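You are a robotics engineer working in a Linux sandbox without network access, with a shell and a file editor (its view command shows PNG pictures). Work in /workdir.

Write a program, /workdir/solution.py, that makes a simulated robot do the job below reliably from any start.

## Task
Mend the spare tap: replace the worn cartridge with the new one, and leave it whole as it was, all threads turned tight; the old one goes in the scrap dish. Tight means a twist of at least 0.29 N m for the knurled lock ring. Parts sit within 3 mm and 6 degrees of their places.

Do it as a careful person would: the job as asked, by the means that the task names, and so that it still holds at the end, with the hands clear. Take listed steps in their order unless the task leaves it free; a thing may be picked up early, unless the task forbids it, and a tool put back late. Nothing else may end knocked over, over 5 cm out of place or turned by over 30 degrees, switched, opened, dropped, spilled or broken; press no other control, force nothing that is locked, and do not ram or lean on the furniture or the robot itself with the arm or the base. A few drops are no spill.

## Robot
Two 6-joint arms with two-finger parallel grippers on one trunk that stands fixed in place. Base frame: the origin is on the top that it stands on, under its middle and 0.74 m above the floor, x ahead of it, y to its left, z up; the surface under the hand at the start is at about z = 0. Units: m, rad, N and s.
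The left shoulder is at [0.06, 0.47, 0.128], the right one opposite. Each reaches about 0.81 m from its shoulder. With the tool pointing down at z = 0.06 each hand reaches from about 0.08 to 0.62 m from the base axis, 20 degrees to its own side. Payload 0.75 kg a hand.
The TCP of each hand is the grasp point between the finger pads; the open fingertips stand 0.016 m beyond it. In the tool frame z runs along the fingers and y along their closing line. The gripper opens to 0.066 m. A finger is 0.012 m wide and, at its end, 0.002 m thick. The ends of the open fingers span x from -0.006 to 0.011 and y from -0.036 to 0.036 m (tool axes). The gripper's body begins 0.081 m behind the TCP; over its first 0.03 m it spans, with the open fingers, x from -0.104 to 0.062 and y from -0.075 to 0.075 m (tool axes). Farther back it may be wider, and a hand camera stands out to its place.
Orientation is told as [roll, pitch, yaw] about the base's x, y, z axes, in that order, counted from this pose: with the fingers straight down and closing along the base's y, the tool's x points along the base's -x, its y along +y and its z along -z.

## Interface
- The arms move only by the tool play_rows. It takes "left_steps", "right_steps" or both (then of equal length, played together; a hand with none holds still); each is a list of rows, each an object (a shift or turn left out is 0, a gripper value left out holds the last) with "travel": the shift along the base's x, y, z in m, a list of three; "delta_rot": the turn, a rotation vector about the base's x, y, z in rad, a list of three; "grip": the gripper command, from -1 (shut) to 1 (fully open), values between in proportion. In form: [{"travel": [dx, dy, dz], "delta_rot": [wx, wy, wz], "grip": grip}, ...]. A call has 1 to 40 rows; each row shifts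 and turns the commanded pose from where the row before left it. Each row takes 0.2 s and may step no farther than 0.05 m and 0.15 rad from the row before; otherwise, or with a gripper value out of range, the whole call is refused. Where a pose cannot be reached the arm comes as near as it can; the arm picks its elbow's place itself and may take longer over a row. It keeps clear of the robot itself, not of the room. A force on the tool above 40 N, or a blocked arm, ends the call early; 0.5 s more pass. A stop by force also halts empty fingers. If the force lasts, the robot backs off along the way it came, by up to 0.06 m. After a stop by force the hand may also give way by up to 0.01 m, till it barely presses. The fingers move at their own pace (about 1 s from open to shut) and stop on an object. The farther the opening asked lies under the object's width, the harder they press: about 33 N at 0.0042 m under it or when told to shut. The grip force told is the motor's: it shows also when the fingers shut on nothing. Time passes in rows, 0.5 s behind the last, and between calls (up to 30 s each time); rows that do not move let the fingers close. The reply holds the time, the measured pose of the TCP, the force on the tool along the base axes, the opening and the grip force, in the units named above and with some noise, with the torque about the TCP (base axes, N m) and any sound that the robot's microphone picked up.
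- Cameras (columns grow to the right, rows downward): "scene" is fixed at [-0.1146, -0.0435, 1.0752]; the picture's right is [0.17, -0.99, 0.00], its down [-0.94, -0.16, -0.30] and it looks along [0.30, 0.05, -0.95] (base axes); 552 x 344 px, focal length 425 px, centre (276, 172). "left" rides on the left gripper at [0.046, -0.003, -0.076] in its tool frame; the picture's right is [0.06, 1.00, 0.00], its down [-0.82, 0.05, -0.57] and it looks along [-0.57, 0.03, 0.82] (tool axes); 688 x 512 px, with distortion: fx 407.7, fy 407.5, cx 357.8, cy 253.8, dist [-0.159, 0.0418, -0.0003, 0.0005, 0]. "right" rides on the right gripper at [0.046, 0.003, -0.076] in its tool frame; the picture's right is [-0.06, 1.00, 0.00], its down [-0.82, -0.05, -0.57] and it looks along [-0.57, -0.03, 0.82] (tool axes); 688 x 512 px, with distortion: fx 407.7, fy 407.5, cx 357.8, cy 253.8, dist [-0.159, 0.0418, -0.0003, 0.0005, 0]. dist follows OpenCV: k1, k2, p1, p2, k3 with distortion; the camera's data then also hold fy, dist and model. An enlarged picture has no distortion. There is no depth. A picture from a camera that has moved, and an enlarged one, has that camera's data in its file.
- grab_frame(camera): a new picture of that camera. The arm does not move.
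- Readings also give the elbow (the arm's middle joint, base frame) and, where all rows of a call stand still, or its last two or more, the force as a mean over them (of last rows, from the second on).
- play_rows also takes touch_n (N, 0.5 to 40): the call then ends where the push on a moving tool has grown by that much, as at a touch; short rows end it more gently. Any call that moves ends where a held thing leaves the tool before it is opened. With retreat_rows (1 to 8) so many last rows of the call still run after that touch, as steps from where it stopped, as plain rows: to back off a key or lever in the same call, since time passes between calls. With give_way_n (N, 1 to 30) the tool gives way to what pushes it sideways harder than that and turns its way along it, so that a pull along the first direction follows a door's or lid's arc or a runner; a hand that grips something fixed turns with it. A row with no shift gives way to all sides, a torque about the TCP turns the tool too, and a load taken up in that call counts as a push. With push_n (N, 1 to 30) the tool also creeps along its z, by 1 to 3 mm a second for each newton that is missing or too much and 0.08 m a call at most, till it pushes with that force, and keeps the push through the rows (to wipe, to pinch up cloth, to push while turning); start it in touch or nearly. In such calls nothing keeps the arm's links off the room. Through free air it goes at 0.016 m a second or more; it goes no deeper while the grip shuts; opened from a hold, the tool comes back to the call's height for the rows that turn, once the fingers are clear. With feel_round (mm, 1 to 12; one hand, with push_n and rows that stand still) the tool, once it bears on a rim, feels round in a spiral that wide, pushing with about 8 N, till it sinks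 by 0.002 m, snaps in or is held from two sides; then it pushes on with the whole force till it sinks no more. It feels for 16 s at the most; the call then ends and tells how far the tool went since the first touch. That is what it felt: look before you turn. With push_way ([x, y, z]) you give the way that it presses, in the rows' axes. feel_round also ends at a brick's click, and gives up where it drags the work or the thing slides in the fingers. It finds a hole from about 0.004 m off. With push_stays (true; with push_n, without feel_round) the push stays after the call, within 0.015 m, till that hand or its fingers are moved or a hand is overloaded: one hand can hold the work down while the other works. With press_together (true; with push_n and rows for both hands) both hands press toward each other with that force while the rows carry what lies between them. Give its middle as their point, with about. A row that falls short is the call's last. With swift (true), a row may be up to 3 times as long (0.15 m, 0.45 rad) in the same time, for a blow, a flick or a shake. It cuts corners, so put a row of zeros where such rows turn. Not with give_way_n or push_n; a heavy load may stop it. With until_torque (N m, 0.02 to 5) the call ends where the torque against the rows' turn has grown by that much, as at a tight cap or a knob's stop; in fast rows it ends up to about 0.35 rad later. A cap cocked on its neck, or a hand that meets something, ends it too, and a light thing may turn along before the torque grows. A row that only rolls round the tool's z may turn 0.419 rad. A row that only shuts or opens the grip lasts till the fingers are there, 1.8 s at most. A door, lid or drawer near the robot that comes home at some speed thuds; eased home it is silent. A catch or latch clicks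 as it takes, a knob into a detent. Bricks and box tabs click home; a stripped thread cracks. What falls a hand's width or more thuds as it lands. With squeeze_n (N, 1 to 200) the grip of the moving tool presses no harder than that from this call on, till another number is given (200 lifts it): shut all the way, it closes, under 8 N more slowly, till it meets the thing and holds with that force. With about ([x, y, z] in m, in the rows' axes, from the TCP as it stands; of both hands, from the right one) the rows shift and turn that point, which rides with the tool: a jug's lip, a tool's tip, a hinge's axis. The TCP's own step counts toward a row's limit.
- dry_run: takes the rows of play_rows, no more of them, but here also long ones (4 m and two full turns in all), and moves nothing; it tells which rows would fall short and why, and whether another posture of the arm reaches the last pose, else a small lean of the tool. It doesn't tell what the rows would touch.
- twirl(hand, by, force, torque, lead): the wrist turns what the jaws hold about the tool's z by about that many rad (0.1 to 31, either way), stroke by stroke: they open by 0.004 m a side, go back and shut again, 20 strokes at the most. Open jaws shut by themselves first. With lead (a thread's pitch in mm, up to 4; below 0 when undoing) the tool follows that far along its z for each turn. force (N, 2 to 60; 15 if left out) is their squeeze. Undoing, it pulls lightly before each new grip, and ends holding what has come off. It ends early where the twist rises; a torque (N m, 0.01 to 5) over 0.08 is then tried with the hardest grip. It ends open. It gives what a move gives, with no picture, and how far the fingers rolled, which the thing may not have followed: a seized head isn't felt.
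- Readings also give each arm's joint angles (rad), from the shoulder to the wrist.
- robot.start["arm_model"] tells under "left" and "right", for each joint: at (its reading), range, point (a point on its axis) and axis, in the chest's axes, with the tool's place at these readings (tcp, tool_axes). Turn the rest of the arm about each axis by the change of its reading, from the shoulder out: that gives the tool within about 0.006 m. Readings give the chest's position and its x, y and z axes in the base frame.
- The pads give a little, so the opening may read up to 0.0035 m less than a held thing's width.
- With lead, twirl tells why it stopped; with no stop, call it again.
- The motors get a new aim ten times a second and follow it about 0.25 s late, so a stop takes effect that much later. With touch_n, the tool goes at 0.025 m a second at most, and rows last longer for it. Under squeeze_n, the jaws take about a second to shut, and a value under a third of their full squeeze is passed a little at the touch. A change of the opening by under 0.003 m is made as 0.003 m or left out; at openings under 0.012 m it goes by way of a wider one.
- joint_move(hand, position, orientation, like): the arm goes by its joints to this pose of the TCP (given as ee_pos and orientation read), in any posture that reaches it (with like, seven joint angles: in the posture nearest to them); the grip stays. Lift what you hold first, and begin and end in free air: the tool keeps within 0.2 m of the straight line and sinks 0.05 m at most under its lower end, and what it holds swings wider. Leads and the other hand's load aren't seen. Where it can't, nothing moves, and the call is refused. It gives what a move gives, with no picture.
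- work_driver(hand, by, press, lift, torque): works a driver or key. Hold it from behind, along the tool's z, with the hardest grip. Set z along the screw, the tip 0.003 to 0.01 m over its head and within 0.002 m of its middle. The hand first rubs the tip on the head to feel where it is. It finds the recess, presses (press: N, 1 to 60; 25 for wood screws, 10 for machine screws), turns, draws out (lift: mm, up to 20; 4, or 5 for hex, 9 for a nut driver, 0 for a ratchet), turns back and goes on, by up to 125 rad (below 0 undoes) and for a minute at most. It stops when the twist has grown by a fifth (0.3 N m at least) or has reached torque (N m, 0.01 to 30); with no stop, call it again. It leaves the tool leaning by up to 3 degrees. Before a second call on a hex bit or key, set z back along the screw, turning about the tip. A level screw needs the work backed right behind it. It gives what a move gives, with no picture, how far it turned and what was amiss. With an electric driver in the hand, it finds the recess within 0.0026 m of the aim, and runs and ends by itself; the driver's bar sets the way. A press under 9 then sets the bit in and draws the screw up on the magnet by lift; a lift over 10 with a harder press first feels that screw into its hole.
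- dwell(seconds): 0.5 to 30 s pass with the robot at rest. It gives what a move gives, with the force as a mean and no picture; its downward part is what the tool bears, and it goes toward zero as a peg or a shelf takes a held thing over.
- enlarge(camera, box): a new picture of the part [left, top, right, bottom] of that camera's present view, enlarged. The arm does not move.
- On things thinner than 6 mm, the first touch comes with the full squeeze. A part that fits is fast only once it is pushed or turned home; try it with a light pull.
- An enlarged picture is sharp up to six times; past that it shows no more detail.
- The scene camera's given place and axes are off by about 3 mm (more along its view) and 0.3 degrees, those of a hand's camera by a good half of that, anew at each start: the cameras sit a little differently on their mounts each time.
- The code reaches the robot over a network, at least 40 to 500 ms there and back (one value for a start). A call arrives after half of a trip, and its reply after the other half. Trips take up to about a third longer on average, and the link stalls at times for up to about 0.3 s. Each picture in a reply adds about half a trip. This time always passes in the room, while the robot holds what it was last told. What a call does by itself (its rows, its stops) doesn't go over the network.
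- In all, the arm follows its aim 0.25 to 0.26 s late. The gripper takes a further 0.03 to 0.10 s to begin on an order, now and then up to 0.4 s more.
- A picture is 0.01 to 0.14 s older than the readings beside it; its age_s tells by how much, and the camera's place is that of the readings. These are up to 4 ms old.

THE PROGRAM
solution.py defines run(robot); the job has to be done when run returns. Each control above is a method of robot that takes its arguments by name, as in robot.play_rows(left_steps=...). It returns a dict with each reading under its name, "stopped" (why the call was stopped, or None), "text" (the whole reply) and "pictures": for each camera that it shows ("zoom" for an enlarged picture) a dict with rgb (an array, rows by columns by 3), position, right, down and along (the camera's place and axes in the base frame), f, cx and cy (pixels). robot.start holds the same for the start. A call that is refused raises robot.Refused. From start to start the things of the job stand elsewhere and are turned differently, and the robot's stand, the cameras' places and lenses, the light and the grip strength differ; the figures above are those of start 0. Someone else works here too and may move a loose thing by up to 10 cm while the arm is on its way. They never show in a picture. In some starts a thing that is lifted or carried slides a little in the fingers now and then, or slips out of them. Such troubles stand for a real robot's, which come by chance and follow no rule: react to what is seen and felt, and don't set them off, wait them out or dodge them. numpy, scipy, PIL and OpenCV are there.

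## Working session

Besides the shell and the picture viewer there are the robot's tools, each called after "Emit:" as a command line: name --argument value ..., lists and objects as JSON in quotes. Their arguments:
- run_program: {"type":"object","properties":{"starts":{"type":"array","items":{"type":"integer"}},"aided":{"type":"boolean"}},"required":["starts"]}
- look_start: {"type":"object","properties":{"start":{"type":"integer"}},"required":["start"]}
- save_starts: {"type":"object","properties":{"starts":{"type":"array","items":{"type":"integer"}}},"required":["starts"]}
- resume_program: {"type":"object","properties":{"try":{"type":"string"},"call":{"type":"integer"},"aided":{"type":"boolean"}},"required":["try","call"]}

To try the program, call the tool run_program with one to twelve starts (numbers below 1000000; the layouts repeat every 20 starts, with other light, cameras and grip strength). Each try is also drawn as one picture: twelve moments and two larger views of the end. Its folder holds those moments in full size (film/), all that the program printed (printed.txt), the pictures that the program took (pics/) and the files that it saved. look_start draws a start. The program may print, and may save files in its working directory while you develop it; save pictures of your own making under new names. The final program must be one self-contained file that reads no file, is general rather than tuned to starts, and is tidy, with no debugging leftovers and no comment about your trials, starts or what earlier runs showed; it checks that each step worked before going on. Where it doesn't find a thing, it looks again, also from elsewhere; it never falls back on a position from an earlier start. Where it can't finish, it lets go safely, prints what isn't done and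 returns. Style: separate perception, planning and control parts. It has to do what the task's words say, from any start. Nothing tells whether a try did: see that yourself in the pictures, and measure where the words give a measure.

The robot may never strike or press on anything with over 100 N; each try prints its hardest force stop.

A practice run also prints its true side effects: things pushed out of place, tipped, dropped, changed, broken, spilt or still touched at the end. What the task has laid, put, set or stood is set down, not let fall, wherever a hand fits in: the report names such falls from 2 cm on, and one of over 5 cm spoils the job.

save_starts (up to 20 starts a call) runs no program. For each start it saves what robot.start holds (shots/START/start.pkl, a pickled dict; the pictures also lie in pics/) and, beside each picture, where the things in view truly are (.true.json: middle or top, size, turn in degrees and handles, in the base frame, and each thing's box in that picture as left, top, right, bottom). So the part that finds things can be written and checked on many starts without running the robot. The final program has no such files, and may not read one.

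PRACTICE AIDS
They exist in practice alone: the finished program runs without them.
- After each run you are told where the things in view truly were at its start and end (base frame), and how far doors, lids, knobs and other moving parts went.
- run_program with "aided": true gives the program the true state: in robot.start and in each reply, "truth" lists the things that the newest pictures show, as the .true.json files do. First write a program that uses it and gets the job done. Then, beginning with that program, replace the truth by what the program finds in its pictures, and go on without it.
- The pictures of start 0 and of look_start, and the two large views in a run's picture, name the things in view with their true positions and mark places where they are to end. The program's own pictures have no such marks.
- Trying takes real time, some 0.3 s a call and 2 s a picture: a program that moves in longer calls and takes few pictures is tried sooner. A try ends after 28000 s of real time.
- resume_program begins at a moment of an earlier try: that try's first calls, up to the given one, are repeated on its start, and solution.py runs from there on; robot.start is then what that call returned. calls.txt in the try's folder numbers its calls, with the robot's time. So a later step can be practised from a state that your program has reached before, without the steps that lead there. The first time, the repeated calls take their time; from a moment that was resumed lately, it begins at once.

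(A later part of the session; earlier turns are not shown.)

```bash
cd /workdir; cat dev/ex.py; for e in 6 7 8 9 10 11 12 13; do echo "#### e$e"; cat dev/e$e.py; done
```

```text
STACK=[(mm(0,0,110),mm(0,0,160),32*MM),(mm(0,0,172),mm(-88,0,180),15*MM),(mm(45,-185,20),mm(45,-185,70),24*MM)]
D=np.radians
def T(x,y,z,yaw): return tool_pose(mm(x,y,z),D(yaw))
def side(g,name,z=0.15,half=0.05):
    pic=g.link.picture('right').at(g.pose@g.mount); u=pic.project(np.array([0,0,z])); w=half*408/np.linalg.norm(pic.pose.p-[0,0,z])
    v=float(np.clip(u[1],w,511-w))
    r=g.link.call('enlarge',camera='right',box=[int(u[0]-w*1.34),int(v-w),int(u[0]+w*1.34),int(v+w)])
    z=Picture(r['pictures']['zoom']); z.rgb=r['pictures']['zoom']['rgb']; keep(z.at(pic.pose),'s_'+name)
def look(h,name,obs=STACK):
    pre=h.pose; pic=h.look(obs); d=pre.twist_to(h.pose); f=h.calibration.last_fit
    print('  look',name,h.fitted,f.inliers,round(f.share,2),'innov',d[:3]*1000,np.degrees(d[3:])); keep(pic,name); return pic
def setup(robot):
    link=Link(robot); bench=find_bench(Picture(robot.start['pictures']['scene']))
    h=Hand(link,'left',bench); g=Hand(link,'right',bench)
    for a,s in ((h.arm,1),(g.arm,-1)):
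        link.call('joint_move',hand=a.side,position=[0.22,0.25*s,0.28],orientation=[0,0,-1.0*s]); a.aim=tool_pose([0.22,0.25*s,0.28],-1.0*s)
    g.move(T(0,-150,230,90)); look(g,'g')
    p=T(0,-150,190,90); g.move(Pose(p.p,turn([D(45),0,0])@p.R)); look(g,'g')
    h.move(T(0,120,240,-90)); look(h,'h')
    return h,g
STACK=[(mm(0,0,110),mm(0,0,140),30*MM),(mm(45,-185,20),mm(45,-185,70),24*MM)]
def park(h,x,y,z,yaw,w,name):
    p=h.pose.p*1000
    h.move(T(x,y,p[2],yaw),T(x,y,z+25,yaw)); look(h,'park')
    h.settle(T(x,y,z+12,yaw)); h.move(T(x,y,z-1.5,yaw),speed=0.004,free=False); show(h,'down')
    h.arm.relax(); h.arm.grip(w); h.move(T(x,y,z+40,yaw),speed=0.015); look(h,'parked'); tr(name)
def pull(h,z,yaw):
    for f in (0,5,10,15):
        z0=h.pose.p[2]
        h.move(T(0,0,z0*1000+2,yaw),free=False,push=UP*f); show(h,f'pull {f}')
        if h.pose.p[2]>z*MM+0.005: return True
def lside(h,name,z=0.12,half=0.04):
    pic=h.link.picture('left').at(h.pose@h.mount); u=pic.project(np.array([0,0,z])); w=half*408/np.linalg.norm(pic.pose.p-[0,0,z])
    v=float(np.clip(u[1],w,511-w))
    r=h.link.call('enlarge',camera='left',box=[int(u[0]-w*1.34),int(v-w),int(u[0]+w*1.34),int(v+w)])
    z=Picture(r['pictures']['zoom']); z.rgb=r['pictures']['zoom']['rgb']; keep(z.at(pic.pose),'s_'+name)
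#### e6
STACK=[(mm(0,0,110),mm(0,0,160),32*MM),(mm(0,0,172),mm(-88,0,180),15*MM),(mm(45,-185,20),mm(45,-185,70),24*MM)]
D=np.radians
def T(x,y,z,yaw): return tool_pose(mm(x,y,z),D(yaw))
def side(g,name,z=0.15,half=0.05):
    pic=g.link.picture('right').at(g.pose@g.mount); u=pic.project(np.array([0,0,z])); w=half*408/np.linalg.norm(pic.pose.p-[0,0,z])
    v=float(np.clip(u[1],w,511-w))
    r=g.link.call('enlarge',camera='right',box=[int(u[0]-w*1.34),int(v-w),int(u[0]+w*1.34),int(v+w)])
    z=Picture(r['pictures']['zoom']); z.rgb=r['pictures']['zoom']['rgb']; keep(z.at(pic.pose),'s_'+name)
def look(h,name,obs=STACK):
    pre=h.pose; pic=h.look(obs); d=pre.twist_to(h.pose); f=h.calibration.last_fit
    print('  look',name,h.fitted,f.inliers,round(f.share,2),'innov',d[:3]*1000,np.degrees(d[3:])); keep(pic,name); return pic
def setup(robot):
    link=Link(robot); bench=find_bench(Picture(robot.start['pictures']['scene']))
    h=Hand(link,'left',bench); g=Hand(link,'right',bench)
    for a,s in ((h.arm,1),(g.arm,-1)):
        link.call('joint_move',hand=a.side,position=[0.22,0.25*s,0.28],orientation=[0,0,-1.0*s]); a.aim=tool_pose([0.22,0.25*s,0.28],-1.0*s)
    g.move(T(0,-150,230,90)); look(g,'g')
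    p=T(0,-150,190,90); g.move(Pose(p.p,turn([D(45),0,0])@p.R)); look(g,'g')
    h.move(T(0,120,240,-90)); look(h,'h')
    return h,g
def main(robot):
    h,g=restore('/workdir/runs/007_start12/cp_b.pkl')
    h.move(T(-10,160,215,-20),T(-10,160,60,-20)); look(h,'park')
    h.settle(T(-10,160,36,-20)); show(h,'low')
    h.move(T(-10,160,28.5,-20),speed=0.004,free=False); show(h,'down')
    h.arm.relax(); show(h,'relax'); h.arm.grip(0.06); h.move(T(-10,160,70,-20),speed=0.015);h.arm.grip(0.066); look(h,'parked'); tr('handle')
    h.move(T(-10,160,200,-60),T(0,0,200,-90)); look(h,'hover'); h.settle(T(0,0,172,-90)); look(h,'hover'); h.settle(T(0,0,170,-90))
    h.move(T(0,0,145,-90),speed=0.008); h.settle(T(0,0,145,-90)); show(h,'down')
    checkpoint((h,g),'c')
    h.arm.grip(0); show(h,'shut'); side(g,'shut',0.135); look(h,'shut'); tr('dome')
    for f in (0,5,10,15):
        z0=h.pose.p[2]
        h.move(T(0,0,z0*1000+2,-90),free=False,push=UP*f); show(h,f'pull {f}')
        if h.pose.p[2]>0.151: break
    side(g,'pulled',0.135); look(h,'pulled'); tr('dome')
    if h.pose.p[2]>0.151:
        h.move(T(0,0,212,-90),speed=0.01); show(h,'up'); side(g,'up',0.15); look(h,'up'); tr('')
        checkpoint((h,g),'d')
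#### e7
STACK=[(mm(0,0,110),mm(0,0,160),32*MM),(mm(0,0,172),mm(-88,0,180),15*MM),(mm(45,-185,20),mm(45,-185,70),24*MM)]
D=np.radians
def T(x,y,z,yaw): return tool_pose(mm(x,y,z),D(yaw))
def side(g,name,z=0.15,half=0.05):
    pic=g.link.picture('right').at(g.pose@g.mount); u=pic.project(np.array([0,0,z])); w=half*408/np.linalg.norm(pic.pose.p-[0,0,z])
    v=float(np.clip(u[1],w,511-w))
    r=g.link.call('enlarge',camera='right',box=[int(u[0]-w*1.34),int(v-w),int(u[0]+w*1.34),int(v+w)])
    z=Picture(r['pictures']['zoom']); z.rgb=r['pictures']['zoom']['rgb']; keep(z.at(pic.pose),'s_'+name)
def look(h,name,obs=STACK):
    pre=h.pose; pic=h.look(obs); d=pre.twist_to(h.pose); f=h.calibration.last_fit
    print('  look',name,h.fitted,f.inliers,round(f.share,2),'innov',d[:3]*1000,np.degrees(d[3:])); keep(pic,name); return pic
def setup(robot):
    link=Link(robot); bench=find_bench(Picture(robot.start['pictures']['scene']))
    h=Hand(link,'left',bench); g=Hand(link,'right',bench)
    for a,s in ((h.arm,1),(g.arm,-1)):
        link.call('joint_move',hand=a.side,position=[0.22,0.25*s,0.28],orientation=[0,0,-1.0*s]); a.aim=tool_pose([0.22,0.25*s,0.28],-1.0*s)
    g.move(T(0,-150,230,90)); look(g,'g')
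    p=T(0,-150,190,90); g.move(Pose(p.p,turn([D(45),0,0])@p.R)); look(g,'g')
    h.move(T(0,120,240,-90)); look(h,'h')
    return h,g
STACK=[(mm(0,0,110),mm(0,0,140),30*MM),(mm(45,-185,20),mm(45,-185,70),24*MM)]
def park(h,x,y,z,yaw,w,name):
    p=h.pose.p*1000
    h.move(T(x,y,p[2],yaw),T(x,y,z+25,yaw)); look(h,'park')
    h.settle(T(x,y,z+12,yaw)); h.move(T(x,y,z-1.5,yaw),speed=0.004,free=False); show(h,'down')
    h.arm.relax(); h.arm.grip(w); h.move(T(x,y,z+40,yaw),speed=0.015); look(h,'parked'); tr(name)
def pull(h,z,yaw):
    for f in (0,5,10,15):
        z0=h.pose.p[2]
        h.move(T(0,0,z0*1000+2,yaw),free=False,push=UP*f); show(h,f'pull {f}')
        if h.pose.p[2]>z*MM+0.005: return True
def main(robot):
    h,g=restore('/workdir/runs/008_start12/cp_c.pkl')
    h.arm.grip(0); pull(h,145,-90); h.move(T(0,0,212,-90),speed=0.01)
    park(h,-55,230,45,-90,0.066,'dome')
    h.move(T(-55,230,200,-90),T(0,0,200,-90)); look(h,'hover'); h.arm.grip(0.045); h.settle(T(0,0,172,-90)); look(h,'hover'); tr('ring')
    z=SPY.truth['heat limit ring']['foot_top_z'][0]*1000+17.5
    h.settle(T(0,0,170,-90)); h.move(T(0,0,z,-90),speed=0.008); h.settle(T(0,0,z,-90)); show(h,'down')
    h.arm.grip(0); show(h,'shut'); side(g,'shut',0.135); look(h,'shut')
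    assert pull(h,z,-90)
    h.move(T(0,0,195,-90),speed=0.008); show(h,'up'); side(g,'up',0.15); look(h,'up'); tr('ring')
    h.move(T(45,215,195,-90),T(45,215,55,-90)); look(h,'peg'); h.settle(T(45,215,44,-90)); h.move(T(45,215,28,-90),speed=0.003,free=False); show(h,'peg'); look(h,'peg'); tr('heat')
    h.arm.relax(); h.arm.grip(0.045); h.move(T(45,215,60,-90),speed=0.015); look(h,'parked'); tr('heat')
    h.arm.grip(0.066); h.move(T(45,215,190,-90),T(0,0,190,-90)); look(h,'hover'); h.settle(T(0,0,160,-90)); look(h,'hover')
    h.move(T(0,0,133,-90),speed=0.008); h.settle(T(0,0,133,-90)); show(h,'down')
    checkpoint((h,g),'e')
    r=h.arm.command('twirl',hand='left',by=-6.3,force=30,lead=-1.5); print(r['text']); show(h,'twirl'); side(g,'tw',0.135); look(h,'tw'); tr('lock')
#### e8
STACK=[(mm(0,0,110),mm(0,0,160),32*MM),(mm(0,0,172),mm(-88,0,180),15*MM),(mm(45,-185,20),mm(45,-185,70),24*MM)]
D=np.radians
def T(x,y,z,yaw): return tool_pose(mm(x,y,z),D(yaw))
def side(g,name,z=0.15,half=0.05):
    pic=g.link.picture('right').at(g.pose@g.mount); u=pic.project(np.array([0,0,z])); w=half*408/np.linalg.norm(pic.pose.p-[0,0,z])
    v=float(np.clip(u[1],w,511-w))
    r=g.link.call('enlarge',camera='right',box=[int(u[0]-w*1.34),int(v-w),int(u[0]+w*1.34),int(v+w)])
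    z=Picture(r['pictures']['zoom']); z.rgb=r['pictures']['zoom']['rgb']; keep(z.at(pic.pose),'s_'+name)
def look(h,name,obs=STACK):
    pre=h.pose; pic=h.look(obs); d=pre.twist_to(h.pose); f=h.calibration.last_fit
    print('  look',name,h.fitted,f.inliers,round(f.share,2),'innov',d[:3]*1000,np.degrees(d[3:])); keep(pic,name); return pic
def setup(robot):
    link=Link(robot); bench=find_bench(Picture(robot.start['pictures']['scene']))
    h=Hand(link,'left',bench); g=Hand(link,'right',bench)
    for a,s in ((h.arm,1),(g.arm,-1)):
        link.call('joint_move',hand=a.side,position=[0.22,0.25*s,0.28],orientation=[0,0,-1.0*s]); a.aim=tool_pose([0.22,0.25*s,0.28],-1.0*s)
    g.move(T(0,-150,230,90)); look(g,'g')
    p=T(0,-150,190,90); g.move(Pose(p.p,turn([D(45),0,0])@p.R)); look(g,'g')
    h.move(T(0,120,240,-90)); look(h,'h')
    return h,g
STACK=[(mm(0,0,110),mm(0,0,140),30*MM),(mm(45,-185,20),mm(45,-185,70),24*MM)]
def park(h,x,y,z,yaw,w,name):
    p=h.pose.p*1000
    h.move(T(x,y,p[2],yaw),T(x,y,z+25,yaw)); look(h,'park')
    h.settle(T(x,y,z+12,yaw)); h.move(T(x,y,z-1.5,yaw),speed=0.004,free=False); show(h,'down')
    h.arm.relax(); h.arm.grip(w); h.move(T(x,y,z+40,yaw),speed=0.015); look(h,'parked'); tr(name)
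def pull(h,z,yaw):
    for f in (0,5,10,15):
        z0=h.pose.p[2]
        h.move(T(0,0,z0*1000+2,yaw),free=False,push=UP*f); show(h,f'pull {f}')
        if h.pose.p[2]>z*MM+0.005: return True
def main(robot):
    h,g=restore('/workdir/runs/009_start12/cp_e.pkl')
    a=h.arm
    a.roll(D(-45)); show(h,'back'); look(h,'back')
    a.grip(0); show(h,'shut'); side(g,'shut',0.135)
    for k in range(8):
        a.roll(D(3)); show(h,'r3')
    for k in range(3):
        a.roll(D(70)); show(h,'r70')
    look(h,'turned'); tr('lock')
    for s in range(8):
        z0=h.pose.p[2]
        h.move(h.pose.shifted(UP*0.002),free=False,push=UP*3); show(h,'pull')
        if h.pose.p[2]>z0+0.0025: break
        a.relax(); a.grip(0.060); a.roll(D(-234)); show(h,'back'); look(h,'back'); tr('lock')
        h.settle(T(0,0,134+s*1.3,-135)); show(h,'settled')
        a.grip(0); a.roll(D(234)); show(h,'turned')
    side(g,'off',0.135); look(h,'off'); tr('lock')
    checkpoint((h,g),'f')
    p=h.pose
    h.move(T(0,0,p.p[2]*1000+8,np.degrees(p.yaw)),speed=0.004,free=False); show(h,'up'); side(g,'up',0.135)
    h.move(T(0,0,200,np.degrees(p.yaw)),speed=0.008,free=False); show(h,'up'); side(g,'up',0.15); look(h,'up'); tr('ring')
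    h.move(T(0,0,200,0),T(0,0,200,-90)); side(g,'up',0.12,0.04); look(h,'up')
    checkpoint((h,g),'g')
#### e9
STACK=[(mm(0,0,110),mm(0,0,160),32*MM),(mm(0,0,172),mm(-88,0,180),15*MM),(mm(45,-185,20),mm(45,-185,70),24*MM)]
D=np.radians
def T(x,y,z,yaw): return tool_pose(mm(x,y,z),D(yaw))
def side(g,name,z=0.15,half=0.05):
    pic=g.link.picture('right').at(g.pose@g.mount); u=pic.project(np.array([0,0,z])); w=half*408/np.linalg.norm(pic.pose.p-[0,0,z])
    v=float(np.clip(u[1],w,511-w))
    r=g.link.call('enlarge',camera='right',box=[int(u[0]-w*1.34),int(v-w),int(u[0]+w*1.34),int(v+w)])
    z=Picture(r['pictures']['zoom']); z.rgb=r['pictures']['zoom']['rgb']; keep(z.at(pic.pose),'s_'+name)
def look(h,name,obs=STACK):
    pre=h.pose; pic=h.look(obs); d=pre.twist_to(h.pose); f=h.calibration.last_fit
    print('  look',name,h.fitted,f.inliers,round(f.share,2),'innov',d[:3]*1000,np.degrees(d[3:])); keep(pic,name); return pic
def setup(robot):
    link=Link(robot); bench=find_bench(Picture(robot.start['pictures']['scene']))
    h=Hand(link,'left',bench); g=Hand(link,'right',bench)
    for a,s in ((h.arm,1),(g.arm,-1)):
        link.call('joint_move',hand=a.side,position=[0.22,0.25*s,0.28],orientation=[0,0,-1.0*s]); a.aim=tool_pose([0.22,0.25*s,0.28],-1.0*s)
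    g.move(T(0,-150,230,90)); look(g,'g')
    p=T(0,-150,190,90); g.move(Pose(p.p,turn([D(45),0,0])@p.R)); look(g,'g')
    h.move(T(0,120,240,-90)); look(h,'h')
    return h,g
STACK=[(mm(0,0,110),mm(0,0,140),30*MM),(mm(45,-185,20),mm(45,-185,70),24*MM)]
def park(h,x,y,z,yaw,w,name):
    p=h.pose.p*1000
    h.move(T(x,y,p[2],yaw),T(x,y,z+25,yaw)); look(h,'park')
    h.settle(T(x,y,z+12,yaw)); h.move(T(x,y,z-1.5,yaw),speed=0.004,free=False); show(h,'down')
    h.arm.relax(); h.arm.grip(w); h.move(T(x,y,z+40,yaw),speed=0.015); look(h,'parked'); tr(name)
def pull(h,z,yaw):
    for f in (0,5,10,15):
        z0=h.pose.p[2]
        h.move(T(0,0,z0*1000+2,yaw),free=False,push=UP*f); show(h,f'pull {f}')
        if h.pose.p[2]>z*MM+0.005: return True
def lside(h,name,z=0.12,half=0.04):
    pic=h.link.picture('left').at(h.pose@h.mount); u=pic.project(np.array([0,0,z])); w=half*408/np.linalg.norm(pic.pose.p-[0,0,z])
    v=float(np.clip(u[1],w,511-w))
    r=h.link.call('enlarge',camera='left',box=[int(u[0]-w*1.34),int(v-w),int(u[0]+w*1.34),int(v+w)])
    z=Picture(r['pictures']['zoom']); z.rgb=r['pictures']['zoom']['rgb']; keep(z.at(pic.pose),'s_'+name)
def main(robot):
    h,g=restore('/workdir/runs/010_start12/cp_g.pkl')
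    a=h.arm
    park(h,-55,300,29,-90,0.066,'lock')
    h.move(T(-55,300,190,-90),T(0,0,190,-90)); look(h,'hover'); a.grip(0.050); h.settle(T(0,0,162,-90)); look(h,'hover')
    h.move(T(0,0,143,-90),speed=0.008); h.settle(T(0,0,143,-90)); show(h,'down')
    a.grip(0); show(h,'shut'); side(g,'shut',0.13,0.04); look(h,'shut')
    h.move(T(0,0,150,-90),speed=0.003,free=False); show(h,'up'); side(g,'up',0.13,0.04)
    h.move(T(0,0,195,-90),speed=0.008); show(h,'up'); look(h,'up'); tr('thrust','worn')
    h.move(T(45,285,195,-90),T(45,285,55,-90)); look(h,'peg'); h.settle(T(45,285,44,-90)); h.move(T(45,285,32,-90),speed=0.003,free=False); show(h,'peg'); look(h,'peg'); tr('thrust')
    a.relax(); a.grip(0.050); h.move(T(45,285,60,-90),speed=0.015); look(h,'parked'); tr('thrust')
    a.grip(0.066)
    h.move(T(20,220,190,-90)); look(h,'over')
    p=T(0,150,190,-90); h.move(Pose(p.p,turn([D(-45),0,0])@p.R)); look(h,'obs'); lside(h,'worn')
    g.move(T(0,-100,200,90),T(0,0,200,90)); look(g,'hover'); g.arm.grip(0.04); g.settle(T(0,0,185,90)); look(g,'hover')
    checkpoint((h,g),'h')
    g.move(T(0,0,163,90),speed=0.008); g.settle(T(0,0,163,90)); show(g,'down'); g.arm.grip(0); show(g,'shut'); look(g,'shut'); lside(h,'shut',0.14)
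    for f in (0,5,10,15):
        z0=g.pose.p[2]
        g.move(T(0,0,z0*1000+2,90),free=False,push=UP*f); show(g,f'pull {f}')
        if g.pose.p[2]>0.168: break
    lside(h,'pulled'); tr('worn')
    g.move(T(0,0,205,90),speed=0.004,free=False); show(g,'up'); lside(h,'up'); look(g,'up'); tr('worn','stand')
< truncated lines 240-242 >
...'dish'); tr('worn','dish')
    g.move(T(45,-185,130,120)); look(g,'new'); g.settle(T(45,-185,105,120)); look(g,'new'); tr('new')
    checkpoint((h,g),'j')
#### e10
STACK=[(mm(0,0,110),mm(0,0,160),32*MM),(mm(0,0,172),mm(-88,0,180),15*MM),(mm(45,-185,20),mm(45,-185,70),24*MM)]
D=np.radians
def T(x,y,z,yaw): return tool_pose(mm(x,y,z),D(yaw))
def side(g,name,z=0.15,half=0.05):
    pic=g.link.picture('right').at(g.pose@g.mount); u=pic.project(np.array([0,0,z])); w=half*408/np.linalg.norm(pic.pose.p-[0,0,z])
    v=float(np.clip(u[1],w,511-w))
    r=g.link.call('enlarge',camera='right',box=[int(u[0]-w*1.34),int(v-w),int(u[0]+w*1.34),int(v+w)])
    z=Picture(r['pictures']['zoom']); z.rgb=r['pictures']['zoom']['rgb']; keep(z.at(pic.pose),'s_'+name)
def look(h,name,obs=STACK):
    pre=h.pose; pic=h.look(obs); d=pre.twist_to(h.pose); f=h.calibration.last_fit
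    print('  look',name,h.fitted,f.inliers,round(f.share,2),'innov',d[:3]*1000,np.degrees(d[3:])); keep(pic,name); return pic
def setup(robot):
    link=Link(robot); bench=find_bench(Picture(robot.start['pictures']['scene']))
    h=Hand(link,'left',bench); g=Hand(link,'right',bench)
    for a,s in ((h.arm,1),(g.arm,-1)):
        link.call('joint_move',hand=a.side,position=[0.22,0.25*s,0.28],orientation=[0,0,-1.0*s]); a.aim=tool_pose([0.22,0.25*s,0.28],-1.0*s)
    g.move(T(0,-150,230,90)); look(g,'g')
    p=T(0,-150,190,90); g.move(Pose(p.p,turn([D(45),0,0])@p.R)); look(g,'g')
    h.move(T(0,120,240,-90)); look(h,'h')
    return h,g
STACK=[(mm(0,0,110),mm(0,0,140),30*MM),(mm(45,-185,20),mm(45,-185,70),24*MM)]
def park(h,x,y,z,yaw,w,name):
    p=h.pose.p*1000
    h.move(T(x,y,p[2],yaw),T(x,y,z+25,yaw)); look(h,'park')
    h.settle(T(x,y,z+12,yaw)); h.move(T(x,y,z-1.5,yaw),speed=0.004,free=False); show(h,'down')
    h.arm.relax(); h.arm.grip(w); h.move(T(x,y,z+40,yaw),speed=0.015); look(h,'parked'); tr(name)
def pull(h,z,yaw):
    for f in (0,5,10,15):
        z0=h.pose.p[2]
        h.move(T(0,0,z0*1000+2,yaw),free=False,push=UP*f); show(h,f'pull {f}')
        if h.pose.p[2]>z*MM+0.005: return True
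def lside(h,name,z=0.12,half=0.04):
    pic=h.link.picture('left').at(h.pose@h.mount); u=pic.project(np.array([0,0,z])); w=half*408/np.linalg.norm(pic.pose.p-[0,0,z])
    v=float(np.clip(u[1],w,511-w))
    r=h.link.call('enlarge',camera='left',box=[int(u[0]-w*1.34),int(v-w),int(u[0]+w*1.34),int(v+w)])
    z=Picture(r['pictures']['zoom']); z.rgb=r['pictures']['zoom']['rgb']; keep(z.at(pic.pose),'s_'+name)
def press(h,goal,name,forces=(0,4,8,12)):
    for f in forces:
        h.move(goal,speed=0.003,free=False,push=-UP*f); show(h,f'{name} {f}')
def main(robot):
    h,g=restore('/workdir/runs/011_start12/cp_j.pkl')
    g.arm.grip(0.04); g.move(T(45,-185,82,120),speed=0.008); g.settle(T(45,-185,82,120)); g.arm.grip(0); show(g,'shut'); look(g,'shut')
    g.move(T(45,-185,110,120),speed=0.01); g.move(T(0,-120,205,90),T(0,0,205,90)); look(g,'hover'); g.settle(T(0,0,200,90)); look(g,'hover'); lside(h,'above'); tr('new')
    checkpoint((h,g),'k')
    g.move(T(0,0,190,90),speed=0.003,free=False); show(g,'in'); lside(h,'in'); tr('new')
    g.move(T(0,0,174,90),speed=0.003,free=False); show(g,'in'); lside(h,'in'); tr('new')
    press(g,T(0,0,163,90),'home',(0,5)); lside(h,'home'); tr('new')
    g.arm.relax(); g.arm.grip(0.04); g.move(T(0,0,195,90),speed=0.01); lside(h,'left'); look(g,'left'); tr('new')
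    g.arm.grip(0.066); g.move(T(0,-150,200,90)); p=T(0,-150,190,90); g.move(Pose(p.p,turn([D(45),0,0])@p.R)); look(g,'g')
    checkpoint((h,g),'l')
    a=h.arm
    h.move(T(20,220,190,-90),T(45,285,70,-90)); look(h,'peg'); a.grip(0.05); h.settle(T(45,283,55,-90)); look(h,'peg')
    h.move(T(45,283,35,-90),speed=0.008); h.settle(T(45,283,35,-90)); a.grip(0); show(h,'shut'); h.move(T(45,283,60,-90),speed=0.008); look(h,'held'); tr('thrust')
    h.move(T(45,283,190,-90),T(0,0,190,-90)); look(h,'hover'); h.settle(T(0,0,168,-90)); look(h,'hover'); side(g,'hover',0.145,0.04); tr('thrust')
    checkpoint((h,g),'m')
    h.move(T(0,0,142,-90),speed=0.003,free=False); show(h,'down'); side(g,'down',0.135,0.04); tr('thrust')
    a.relax(); a.grip(0.05); h.move(T(0,0,190,-90),speed=0.01); look(h,'left'); tr('thrust')
    a.grip(0.066); h.move(T(-55,300,190,-90),T(-55,300,65,-90)); look(h,'lock'); h.settle(T(-55,300,50,-90)); look(h,'lock')
    h.move(T(-55,300,29,-90),speed=0.008); h.settle(T(-55,300,29,-90)); a.grip(0); show(h,'shut'); h.move(T(-55,300,60,-90),speed=0.008); look(h,'held'); tr('lock')
    h.move(T(-55,300,195,-90),T(0,0,195,-90)); look(h,'hover'); h.settle(T(0,0,170,-90)); look(h,'hover'); side(g,'hover',0.145,0.04); tr('lock')
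    checkpoint((h,g),'n')
    h.move(T(0,0,150,-90),speed=0.003,free=False); show(h,'down'); side(g,'down',0.13,0.04); tr('lock')
    h.move(T(0,0,138,-90),speed=0.003,free=False); show(h,'down'); side(g,'down',0.13,0.04); tr('lock')
    for k in range(4): a.roll(D(45)); show(h,'ccw')
    side(g,'down',0.13,0.04); tr('lock')
    checkpoint((h,g),'o')
#### e11
STACK=[(mm(0,0,110),mm(0,0,160),32*MM),(mm(0,0,172),mm(-88,0,180),15*MM),(mm(45,-185,20),mm(45,-185,70),24*MM)]
D=np.radians
def T(x,y,z,yaw): return tool_pose(mm(x,y,z),D(yaw))
def side(g,name,z=0.15,half=0.05):
    pic=g.link.picture('right').at(g.pose@g.mount); u=pic.project(np.array([0,0,z])); w=half*408/np.linalg.norm(pic.pose.p-[0,0,z])
    v=float(np.clip(u[1],w,511-w))
    r=g.link.call('enlarge',camera='right',box=[int(u[0]-w*1.34),int(v-w),int(u[0]+w*1.34),int(v+w)])
    z=Picture(r['pictures']['zoom']); z.rgb=r['pictures']['zoom']['rgb']; keep(z.at(pic.pose),'s_'+name)
def look(h,name,obs=STACK):
    pre=h.pose; pic=h.look(obs); d=pre.twist_to(h.pose); f=h.calibration.last_fit
    print('  look',name,h.fitted,f.inliers,round(f.share,2),'innov',d[:3]*1000,np.degrees(d[3:])); keep(pic,name); return pic
def setup(robot):
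    link=Link(robot); bench=find_bench(Picture(robot.start['pictures']['scene']))
    h=Hand(link,'left',bench); g=Hand(link,'right',bench)
    for a,s in ((h.arm,1),(g.arm,-1)):
        link.call('joint_move',hand=a.side,position=[0.22,0.25*s,0.28],orientation=[0,0,-1.0*s]); a.aim=tool_pose([0.22,0.25*s,0.28],-1.0*s)
    g.move(T(0,-150,230,90)); look(g,'g')
    p=T(0,-150,190,90); g.move(Pose(p.p,turn([D(45),0,0])@p.R)); look(g,'g')
    h.move(T(0,120,240,-90)); look(h,'h')
    return h,g
STACK=[(mm(0,0,110),mm(0,0,140),30*MM),(mm(45,-185,20),mm(45,-185,70),24*MM)]
def park(h,x,y,z,yaw,w,name):
    p=h.pose.p*1000
    h.move(T(x,y,p[2],yaw),T(x,y,z+25,yaw)); look(h,'park')
    h.settle(T(x,y,z+12,yaw)); h.move(T(x,y,z-1.5,yaw),speed=0.004,free=False); show(h,'down')
    h.arm.relax(); h.arm.grip(w); h.move(T(x,y,z+40,yaw),speed=0.015); look(h,'parked'); tr(name)
def pull(h,z,yaw):
    for f in (0,5,10,15):
        z0=h.pose.p[2]
        h.move(T(0,0,z0*1000+2,yaw),free=False,push=UP*f); show(h,f'pull {f}')
        if h.pose.p[2]>z*MM+0.005: return True
def lside(h,name,z=0.12,half=0.04):
    pic=h.link.picture('left').at(h.pose@h.mount); u=pic.project(np.array([0,0,z])); w=half*408/np.linalg.norm(pic.pose.p-[0,0,z])
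    v=float(np.clip(u[1],w,511-w))
    r=h.link.call('enlarge',camera='left',box=[int(u[0]-w*1.34),int(v-w),int(u[0]+w*1.34),int(v+w)])
    z=Picture(r['pictures']['zoom']); z.rgb=r['pictures']['zoom']['rgb']; keep(z.at(pic.pose),'s_'+name)
def press(h,goal,name,forces=(0,4,8,12)):
    for f in forces:
        h.move(goal,speed=0.003,free=False,push=-UP*f); show(h,f'{name} {f}')
def main(robot):
    h,g=restore('/workdir/runs/012_start12/cp_o.pkl')
    a=h.arm
    h.move(T(0,0,137.5,90),speed=0.003,free=False,push=-UP*3); show(h,'press'); tr('lock')
    for s in range(8):
        for k in range(3):
            r=a.roll(D(-75),step=0.15,until_torque=0.25); show(h,'cw')
            if r['stopped']: break
        side(g,'cw',0.13,0.04); tr('lock')
        if r['stopped']: print(r['text']); break
        a.relax(); a.grip(0.066); a.roll(D(225)); h.settle(T(0,0,138-1.25*(s+1),90)); a.grip(0); show(h,'regrip')
    for k in range(6):
        a.roll(D(-1.5)); show(h,'tight')
        if a.reading('ft_torque')[2]>0.5: break
    r=a.link.call('dwell',seconds=0.5); print(r['text'])
    a.relax(); a.grip(0.066); show(h,'open'); h.move(T(0,0,190,np.degrees(h.pose.yaw)),speed=0.01); h.move(T(0,0,190,-90)); look(h,'done'); tr('lock','stand')
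    checkpoint((h,g),'p')
    h.move(T(45,213,190,-90),T(45,213,70,-90)); look(h,'peg'); a.grip(0.045); h.settle(T(45,213,55,-90)); look(h,'peg')
    h.move(T(45,213,35,-90),speed=0.008); h.settle(T(45,213,35,-90)); a.grip(0); show(h,'shut'); h.move(T(45,213,60,-90),speed=0.008); look(h,'held'); tr('heat')
    h.move(T(45,213,195,-90),T(0,0,195,-90)); look(h,'hover'); h.settle(T(0,0,170,-90)); look(h,'hover'); side(g,'hover',0.145,0.04); tr('heat')
    press(h,T(0,0,150,-90),'red',(0,5)); side(g,'down',0.135,0.04); tr('heat')
    a.relax(); a.grip(0.045); h.move(T(0,0,190,-90),speed=0.01); look(h,'left'); tr('heat')
    a.grip(0.066); h.move(T(-55,227,190,-90),T(-55,227,85,-90)); look(h,'dome'); h.settle(T(-55,227,68,-90)); look(h,'dome')
    h.move(T(-55,227,45,-90),speed=0.008); h.settle(T(-55,227,45,-90)); a.grip(0); show(h,'shut'); h.move(T(-55,227,75,-90),speed=0.008); look(h,'held'); tr('dome')
    h.move(T(-55,227,215,-90),T(0,0,215,-90)); look(h,'hover'); h.settle(T(0,0,190,-90)); look(h,'hover'); side(g,'hover',0.145,0.04); tr('dome')
    checkpoint((h,g),'q')
    h.move(T(0,0,152,-90),speed=0.003,free=False); show(h,'dome'); press(h,T(0,0,144,-90),'dome',(0,6,12,18)); side(g,'down',0.13,0.04); tr('dome')
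    a.relax(); a.grip(0.066); h.move(T(0,0,200,-90),speed=0.01); look(h,'left'); tr('dome')
    checkpoint((h,g),'r')
    h.move(T(-10,159,200,-20),T(-10,159,75,-20)); look(h,'handle'); h.settle(T(-10,159,58,-20)); look(h,'handle'); tr('handle')
    h.move(T(-10,159,30,-20),speed=0.008); h.settle(T(-10,159,30,-20)); a.grip(0); show(h,'shut'); h.move(T(-10,159,60,-20),speed=0.008); look(h,'held'); tr('handle')
    h.move(T(-10,159,210,-20),T(0,0,210,-20)); look(h,'hover'); h.settle(T(0,0,195,-20)); look(h,'hover'); side(g,'hover',0.16,0.04); tr('handle')
    checkpoint((h,g),'s')
    h.move(T(0,0,180,-20),speed=0.003,free=False); show(h,'handle'); press(h,T(0,0,173,-20),'handle',(0,6,12,18)); side(g,'down',0.15,0.04); tr('handle')
    a.relax(); a.grip(0.066); h.move(T(0,0,220,-20),speed=0.01); look(h,'left'); tr('')
#### e12
STACK=[(mm(0,0,110),mm(0,0,160),32*MM),(mm(0,0,172),mm(-88,0,180),15*MM),(mm(45,-185,20),mm(45,-185,70),24*MM)]
D=np.radians
def T(x,y,z,yaw): return tool_pose(mm(x,y,z),D(yaw))
def side(g,name,z=0.15,half=0.05):
    pic=g.link.picture('right').at(g.pose@g.mount); u=pic.project(np.array([0,0,z])); w=half*408/np.linalg.norm(pic.pose.p-[0,0,z])
    v=float(np.clip(u[1],w,511-w))
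    r=g.link.call('enlarge',camera='right',box=[int(u[0]-w*1.34),int(v-w),int(u[0]+w*1.34),int(v+w)])
    z=Picture(r['pictures']['zoom']); z.rgb=r['pictures']['zoom']['rgb']; keep(z.at(pic.pose),'s_'+name)
def look(h,name,obs=STACK):
    pre=h.pose; pic=h.look(obs); d=pre.twist_to(h.pose); f=h.calibration.last_fit
    print('  look',name,h.fitted,f.inliers,round(f.share,2),'innov',d[:3]*1000,np.degrees(d[3:])); keep(pic,name); return pic
def setup(robot):
    link=Link(robot); bench=find_bench(Picture(robot.start['pictures']['scene']))
    h=Hand(link,'left',bench); g=Hand(link,'right',bench)
    for a,s in ((h.arm,1),(g.arm,-1)):
        link.call('joint_move',hand=a.side,position=[0.22,0.25*s,0.28],orientation=[0,0,-1.0*s]); a.aim=tool_pose([0.22,0.25*s,0.28],-1.0*s)
    g.move(T(0,-150,230,90)); look(g,'g')
    p=T(0,-150,190,90); g.move(Pose(p.p,turn([D(45),0,0])@p.R)); look(g,'g')
    h.move(T(0,120,240,-90)); look(h,'h')
    return h,g
STACK=[(mm(0,0,110),mm(0,0,140),30*MM),(mm(45,-185,20),mm(45,-185,70),24*MM)]
def park(h,x,y,z,yaw,w,name):
    p=h.pose.p*1000
    h.move(T(x,y,p[2],yaw),T(x,y,z+25,yaw)); look(h,'park')
    h.settle(T(x,y,z+12,yaw)); h.move(T(x,y,z-1.5,yaw),speed=0.004,free=False); show(h,'down')
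    h.arm.relax(); h.arm.grip(w); h.move(T(x,y,z+40,yaw),speed=0.015); look(h,'parked'); tr(name)
def pull(h,z,yaw):
    for f in (0,5,10,15):
        z0=h.pose.p[2]
        h.move(T(0,0,z0*1000+2,yaw),free=False,push=UP*f); show(h,f'pull {f}')
        if h.pose.p[2]>z*MM+0.005: return True
def lside(h,name,z=0.12,half=0.04):
    pic=h.link.picture('left').at(h.pose@h.mount); u=pic.project(np.array([0,0,z])); w=half*408/np.linalg.norm(pic.pose.p-[0,0,z])
    v=float(np.clip(u[1],w,511-w))
    r=h.link.call('enlarge',camera='left',box=[int(u[0]-w*1.34),int(v-w),int(u[0]+w*1.34),int(v+w)])
    z=Picture(r['pictures']['zoom']); z.rgb=r['pictures']['zoom']['rgb']; keep(z.at(pic.pose),'s_'+name)
def pn(h,f,n=5):
    r=h.arm.command('play_rows',left_steps=[{}]*n,push_n=f); show(h,f'push_n {f}'); print([l for l in r['text'].split('\n') if not l.startswith(('left_','right_','chest'))])
def main(robot):
    h,g=restore('/workdir/runs/013_start12/cp_r.pkl')
    a=h.arm
    a.grip(0.036); h.settle(T(-2,1,172,-90)); h.move(T(-2,1,165,-90),speed=0.003,free=False); show(h,'touch')
    for f in (4,8,12,16,20,25):
        pn(h,f); 
        h.link.picture('right'); tr('dome')
    side(g,'dome',0.125,0.03)
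    a.aim=a.pose; h.move(T(0,0,200,-90),speed=0.01); look(h,'left'); tr('dome','stand'); a.grip(0.066)
    h.move(T(-10,159,200,-20),T(-10,159,75,-20)); look(h,'handle'); h.settle(T(-10,159,58,-20)); look(h,'handle'); tr('handle')
    h.move(T(-10,159,30,-20),speed=0.008); h.settle(T(-10,159,30,-20)); a.grip(0); show(h,'shut'); h.move(T(-10,159,60,-20),speed=0.008); look(h,'held'); tr('handle')
    h.move(T(-10,159,210,-20),T(0,0,210,-20)); look(h,'hover'); h.settle(T(-1,0,195,-19)); look(h,'hover');
    h.move(T(-1,0,174,-19),speed=0.003,free=False); show(h,'handle')
    for f in (4,8,12,16,20,25):
        pn(h,f); 
        h.link.picture('right'); tr('handle')
    a.grip(0.066); show(h,'open')
#### e13
D=np.radians
def main(robot):
    link=Link(robot); a=Arm(link,'left'); b=Arm(link,'right')
    def dry(arm,goals):
        rows=[];p=arm.aim
        for g_ in goals:
            t=p.twist_to(g_); rows.append({'travel':list(t[:3]),'delta_rot':list(t[3:])}); p=g_
        r=link.call('dry_run',**{arm.side+'_steps':rows}); print(r['text'][:900]); print({k:v for k,v in r.items() if k not in('text','truth','pictures')} if not hasattr(main,'x') else ''); main.x=1
    for arm,s in ((a,1),(b,-1)):
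        link.call('joint_move',hand=arm.side,position=[0.18,0.24*s,0.24],orientation=[0,0,-1.57*s]); arm.aim=tool_pose([0.18,0.24*s,0.24],-1.57*s)
    for x in (0.173,0.163):
        for z in (0.133,0.21):
            print('x',x,'z',z,'up'); dry(a,[tool_pose([x,-0.02,z],D(y)) for y in range(-90,96,10)])
            print('x',x,'z',z,'down'); dry(a,[tool_pose([x,-0.02,z],D(y)) for y in range(-90,-200,-10)])
    for y in (0.15,0.05,-0.02):
        print('toward mast',y); dry(a,[tool_pose([x/1000,y,0.04],D(-90)) for x in range(180,40,-10)])
```

```bash
cd /workdir; cat dev/lib.py dev/v.py dev/v2.py dev/ts.py dev/rp.py; ls runs/009_start12 runs/015_start18; cat runs/015_start18/notes.txt | head -80
```

```text
import glob,json,pickle,os,sys,time
for _f in sorted(glob.glob('/workdir/src/[0-8]*.py')): exec(compile(open(_f).read(),_f,'exec'))
np.set_printoptions(precision=2,suppress=True,linewidth=200)
def loadpic(f):
    d=json.load(open(f[:-3]+'json')); d['rgb']=cv2.imread(f)[...,::-1]; return Picture(d)
def bgr(p): return np.ascontiguousarray(np.clip(p.rgb,0,255).astype(np.uint8)[...,::-1])
def draw(im,uv,col=(0,255,0),r=1):
    for u in np.reshape(uv,(-1,2)):
        if np.isfinite(u).all() and abs(u).max()<4000: cv2.circle(im,(int(u[0]*8+.5),int(u[1]*8+.5)),int(r*8),col,-1,cv2.LINE_AA,3)
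def sheet(ims,cols,f='/workdir/pics/z1.png',scale=1):
    ims=[cv2.resize(i,None,fx=scale,fy=scale,interpolation=cv2.INTER_AREA if scale<1 else cv2.INTER_CUBIC) for i in ims]
    H=max(i.shape[0] for i in ims);W=max(i.shape[1] for i in ims)
    ims=[np.pad(i,((0,H-i.shape[0]),(0,W-i.shape[1]),(0,0))) for i in ims]
    while len(ims)%cols: ims.append(ims[0]*0)
    cv2.imwrite(f,np.vstack([np.hstack(ims[i:i+cols]) for i in range(0,len(ims),cols)]))
def loadk(f):
    rgb,p,R,foc,c,d,m,t=pickle.load(open(f,'rb'));pic=Picture.__new__(Picture)
    pic.rgb=rgb.astype(np.float32);pic.size=np.array(rgb.shape[1::-1]);pic.pose=Pose(p,R);pic.focal=foc;pic.centre=c;pic.dist=d;pic.mask=m;pic.truth=t;pic.kept={};return pic
from lib import *
run=sorted(glob.glob('/workdir/runs/'+sys.argv[1]+'*'))[0]; pats=sys.argv[4:] or ['']
fs=sorted({f for p in pats for f in glob.glob(run+f'/k_*{p}*.pkl')}); ims=[]
for f in fs:
    im=bgr(loadk(f)); cv2.putText(im,os.path.basename(f)[2:-4],(5,25),0,0.8,(0,255,0),2); ims.append(im)
sheet(ims,int(sys.argv[2]),scale=float(sys.argv[3]))
from lib import *
ims=[]
for a in sys.argv[3:]:
    r,n=a.split(':'); f=sorted(glob.glob(f'/workdir/runs/{r}*/k_*{n}*.pkl'))[0]; im=bgr(loadk(f)); cv2.putText(im,r+' '+os.path.basename(f)[2:-4],(5,25),0,0.8,(0,255,0),2); ims.append(im)
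sheet(ims,int(sys.argv[1]),scale=float(sys.argv[2]))
from lib import *
SH={'tap handle':HANDLE_SHAPE,'cover dome':DOME_SHAPE,'heat limit ring':LIMIT_SHAPE,'knurled lock ring':LOCK_SHAPE,'thrust ring':WASHER_SHAPE,'worn cartridge':WORN_SHAPE,'new cartridge':NEW_SHAPE,'scrap dish':DISH_SHAPE}
def tpose(t,org=np.array([0.223,0.03,0])):
    c=np.array(t['centre'])-org; yaw=np.radians(t['yaw']+90); h=t['size'][2]
    if t['name']=='tap handle': return upright([c[0]+0.033*np.cos(yaw),c[1]+0.033*np.sin(yaw),c[2]-0.0158],yaw)
    return upright([c[0],c[1],c[2]-h/2],yaw)
def g(r,n): return sorted(glob.glob(f'/workdir/runs/{r}*/k_*{n}*.pkl'))[0]
def crop(im,uv,w=330):
    c=(uv.min(0)+uv.max(0))/2; r=(uv.max(0)-uv.min(0)).max()*0.6+5; s=w/(2*r)
    return np.array([[s,0,w/2-c[0]*s],[0,s,w/2-c[1]*s]])
def vis(pic,shape,pose,others,txt,w=330):
    e=shape.seen(pic,pose,others).placed(pose); uv=pic.project(e.points); M=crop(None,pic.project(pose.apply(shape.edges.points)),w)
    im=cv2.warpAffine(bgr(pic),M,(w,w),flags=cv2.INTER_CUBIC)
    f,px,n=e.match(pic,pic.rgb,2,10); ok=np.zeros(len(e),bool); ok[np.where(f)[0][abs(((px-uv[f])*n).sum(1))<1]]=True
    draw(im,uv[ok]@M[:,:2].T+M[:,2],(0,255,0),1); draw(im,uv[~ok]@M[:,:2].T+M[:,2],(0,0,255),1.2)
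    cv2.putText(im,txt,(3,14),0,0.45,(255,255,255),3); cv2.putText(im,txt,(3,14),0,0.45,(0,0,0),1); return im
CASES={'tap handle':'007:0008 007:0012 013:0501 013:0535 013:0539 008:0047 013:0547 013:0553 007:0035 013:0566 014:0578 011:0252',
'cover dome':'008:0049 008:0054 008:0076 009:0078 013:0501 013:0506 013:0513 013:0520 013:0533 014:0555 011:0252 009:0069',
'heat limit ring':'009:0080 009:0086 009:0104 009:0106 009:0116 013:0469 013:0474 013:0481 013:0488 013:0498 011:0249 012:0337',
'knurled lock ring':'009:0119 009:0124 010:0130 010:0206 010:0210 011:0212 011:0218 012:0369 012:0372 012:0376 012:0383 013:0467',
'thrust ring':'011:0220 011:0226 011:0235 011:0240 011:0242 011:0249 012:0337 012:0342 012:0350 012:0352 012:0357 012:0366',
'worn cartridge':'011:0258 011:0263 011:0270 011:0280 011:0285 011:0290 011:0220 009:0124',
'new cartridge':'011:0292 011:0297 012:0305 012:0308 012:0313 012:0331 012:0366 009:0124',
'scrap dish':'011:0285 011:0290 011:0292 009:0124 011:0252 012:0366'}
if __name__=='__main__':
    ims=[]
    for name in SH:
        if not any(a in name for a in sys.argv[1:]): continue
        for c in CASES[name].split():
            pic=loadk(g(*c.split(':'))); sh=SH[name]; t=tpose(pic.truth[name])
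            others=[(SH[k],tpose(v)) for k,v in pic.truth.items() if k in ('worn cartridge','new cartridge','thrust ring') and k!=name and (k!='thrust ring' or '0220' in c or '0366' in c)]
            fr=np.diag([0.003,0.003,0.002,0.01,0.01,0.05])
            s=refine_shape(pic,sh,t,fr,others,(12,8,4,2,2)); d=t.twist_to(s.pose)
            print(name,c,'share %.2f'%s.share,s.inliers,d[:3]*1000,np.degrees(d[3:]))
            ims.append(vis(pic,sh,s.pose,others,f'{c} {s.share:.2f}'))
    sheet(ims,4 if len(ims)<=12 else 6,scale=1 if len(ims)<=12 else 0.8)
from ts import *
chain=[('007',0,35),('008',35,63),('009',63,128),('010',128,210),('011',210,297),('012',297,397),('013',397,600)]
st=pickle.load(open('/workdir/shots/12/start.pkl','rb'))
class FR:
    start=st
link=Link(FR); bench=find_bench(Picture(st['pictures']['scene'])); print(bench.p,np.degrees(bench.yaw))
for kv in sys.argv[2:]: exec(kv)
H={s:Hand(link,s,bench) for s in ('left','right')}; I=[];Er=[]
for r,a,b in chain:
    d=glob.glob(f'/workdir/runs/{r}_*')[0]
    for n,name,kw,rep in pickle.load(open(d+'/log.pkl','rb')):
        if not a<n<=b: continue
        link.state.update({k:v for k,v in rep.items() if k!='pictures'})
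        if name!='grab_frame':
            for h in H.values(): h.correction=np.zeros(6)
            continue
        fs=[f for f in glob.glob(d+f'/k_{n:04d}_*') if '_s_' not in f]
        if not fs: continue
        k=loadk(fs[0]); side=kw['camera']; h=H[side]
        pic=Picture(dict(rep['pictures'][side],rgb=k.rgb)); pic.rgb=k.rgb; link.picture=lambda c:pic
        allp={j:tpose(v) for j,v in k.truth.items() if j in SH and 'centre' in v}
        pre=h.pose; t0=time.time(); pic=h.look([(SH[j],v) for j,v in allp.items()]); dd=pre.twist_to(h.pose); f=h.calibration.last_fit
        s=f'{os.path.basename(fs[0])[2:-4]:12s} {side[0]} {h.fitted:d} {f.inliers:3d} {f.share:.2f} {time.time()-t0:.1f}s inn {np.round(dd[:3]*1000,1)} {np.round(np.degrees(dd[3:]),1)} st {np.round(h.calibration.state[18:21]*[1000,1000,57],1)}'
        if n>12 and h.fitted: I.append(np.r_[dd[:3]*1000,np.degrees(dd[3:])])
        near=[(np.linalg.norm(v.p+0.02*UP-h.pose.p),j) for j,v in allp.items() if j in [t['name'] for t in rep['truth']] and j not in('scrap dish',)]
        if near and min(near)[0]<0.07:
            j=min(near)[1]; t=allp[j]; G=np.array([[x,y,0] for x in np.arange(-4,4.1,1) for y in np.arange(-4,4.1,1)])*MM+t.p
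            sg=find_shape(pic,SH[j],[(G,np.tile(t.R,(len(G),1,1)))],np.diag([0.003,0.003,0.0015,0.015,0.015,0.03]),[(SH[i],v) for i,v in allp.items() if i!=j],MM)
            if sg.share>0.6: e=t.twist_to(sg.pose); Er.append(np.r_[e[:3]*1000,np.degrees(e[3:5])]); s+=f' {j[:6]} {np.round(Er[-1],1)}'
        if sys.argv[1]=='v': print(s)
print('innov rms',np.sqrt((np.array(I)**2).mean(0)),len(I)); print('err mean',np.mean(Er,0),'rms',np.sqrt((np.array(Er)**2).mean(0)),len(Er))
for h in H.values(): print(h.calibration.state[15:18]*1000,h.calibration.state[6:9],np.degrees(h.calibration.state[:6]))
runs/009_start12:
calls.txt
cp_e.pkl
film
film.png
k_0069_park.pkl
k_0078_parked.pkl
k_0080_hover.pkl
k_0086_hover.pkl
k_0097_s_shut.pkl
k_0098_shut.pkl
k_0103_s_up.pkl
k_0104_up.pkl
k_0106_peg.pkl
k_0112_peg.pkl
k_0116_parked.pkl
k_0119_hover.pkl
k_0124_hover.pkl
k_0131_s_tw.pkl
k_0132_tw.pkl
log.pkl
notes.txt
pics
printed.txt
solution.py

runs/015_start18:
calls.txt
film
film.png
log.pkl
notes.txt
pics
printed.txt
solution.py
x 0.173 z 0.133 up
left hand would fall short: row 1, 2, 3, 4, 5, 6, 7, 8, 9, 10, 11, 12, 13, 14, 15, 16, 17, 18, 19 (row 1: the arm would meet the robot's body; short by 0.007 m and 0.0 rad; no clear posture reaches the last pose from here; it does with the tool turned by [-0.262, 0.0, 0.0] rad about the base axes)
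{'stopped': None, 'left hand would fall short': "row 1, 2, 3, 4, 5, 6, 7, 8, 9, 10, 11, 12, 13, 14, 15, 16, 17, 18, 19 (row 1: the arm would meet the robot's body; short by 0.007 m and 0.0 rad; no clear posture reaches the last pose from here; it does with the tool turned by [-0.262, 0.0, 0.0] rad about the base axes)"}
x 0.173 z 0.133 down
left hand would fall short: row 1, 2, 3, 4, 5, 6, 7, 8, 9, 10, 11 (row 1: the arm would meet the robot's body; short by 0.007 m and 0.0 rad; no clear posture reaches the last pose from here; it does with the tool turned by [-0.262, 0.052, 0.0] rad about the base axes)

x 0.173 z 0.21 up
left hand would fall short: row 1, 2, 3, 4, 5, 6, 7, 8, 9, 10, 11, 12, 13, 14, 15, 16, 17, 18, 19 (row 1: the arm would meet the robot's body; short by 0.007 m and 0.0 rad; no clear posture reaches the last pose from here; it does with the tool turned by [-0.262, 0.0, 0.0] rad about the base axes)

x 0.173 z 0.21 down
left hand would fall short: row 1, 2, 3, 4, 5, 6, 7, 8, 9, 10, 11 (row 1: the arm would meet the robot's body; short by 0.007 m and 0.0 rad; no clear posture reaches the last pose from here; it does with the tool turned by [-0.262, 0.052, 0.0] rad about the base axes)

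x 0.163 z 0.133 up
left hand would fall short: row 1, 2, 3, 4, 5, 6, 7, 8, 9, 10, 11, 12, 13, 14, 15, 16, 17, 18, 19 (row 1: the arm would meet the robot's body; short by 0.042 m and 0.0 rad; no clear posture reaches the last pose from here; it does with the tool turned by [-0.262, 0.0, 0.0] rad about the base axes)

x 0.163 z 0.133 down
left hand would fall short: row 1, 2, 3, 4, 5, 6, 7, 8, 9, 10, 11 (row 1: the arm would meet the robot's body; short by 0.042 m and 0.0 rad; no clear posture reaches the last pose from here; it does with the tool turned by [-0.262, 0.052, 0.0] rad about the base axes)

x 0.163 z 0.21 up
left hand would fall short: row 1, 2, 3, 4, 5, 6, 7, 8, 9, 10, 11, 12, 13, 14, 15, 16, 17, 18, 19 (row 1: the arm would meet the robot's body; short by 0.04 m and 0.0 rad; no clear posture reaches the last pose from here; it does with the tool turned by [-0.262, 0.0, 0.0] rad about the base axes)

x 0.163 z 0.21 down
left hand would fall short: row 1, 2, 3, 4, 5, 6, 7, 8, 9, 10, 11 (row 1: the arm would meet the robot's body; short by 0.04 m and 0.0 rad; no clear posture reaches the last pose from here; it does with the tool turned by [-0.262, 0.052, 0.0] rad about the base axes)

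toward mast 0.15
left hand would fall short: row 6, 7, 8, 9, 10, 11, 12, 13, 14 (row 6: the arm would meet the robot's body; short by 0.005 m and 0.0 rad; no clear posture reaches the last pose from here; it does with the tool turned by [0.0, 0.524, 0.0] rad about the base axes)

toward mast 0.05
left hand would fall short: row 4, 5, 6, 7, 8, 9, 10, 11, 12, 13, 14 (row 4: the arm would meet the robot's body; short by 0.009 m and 0.0 rad; no clear posture reaches the last pose from here)

toward mast -0.02
left hand would fall short: row 2, 3, 4, 5, 6, 7, 8, 9, 10, 11, 12, 13, 14 (row 2: the arm would meet the robot's body; short by 0.005 m and 0.0 rad; no clear posture reaches the last pose from here)
```

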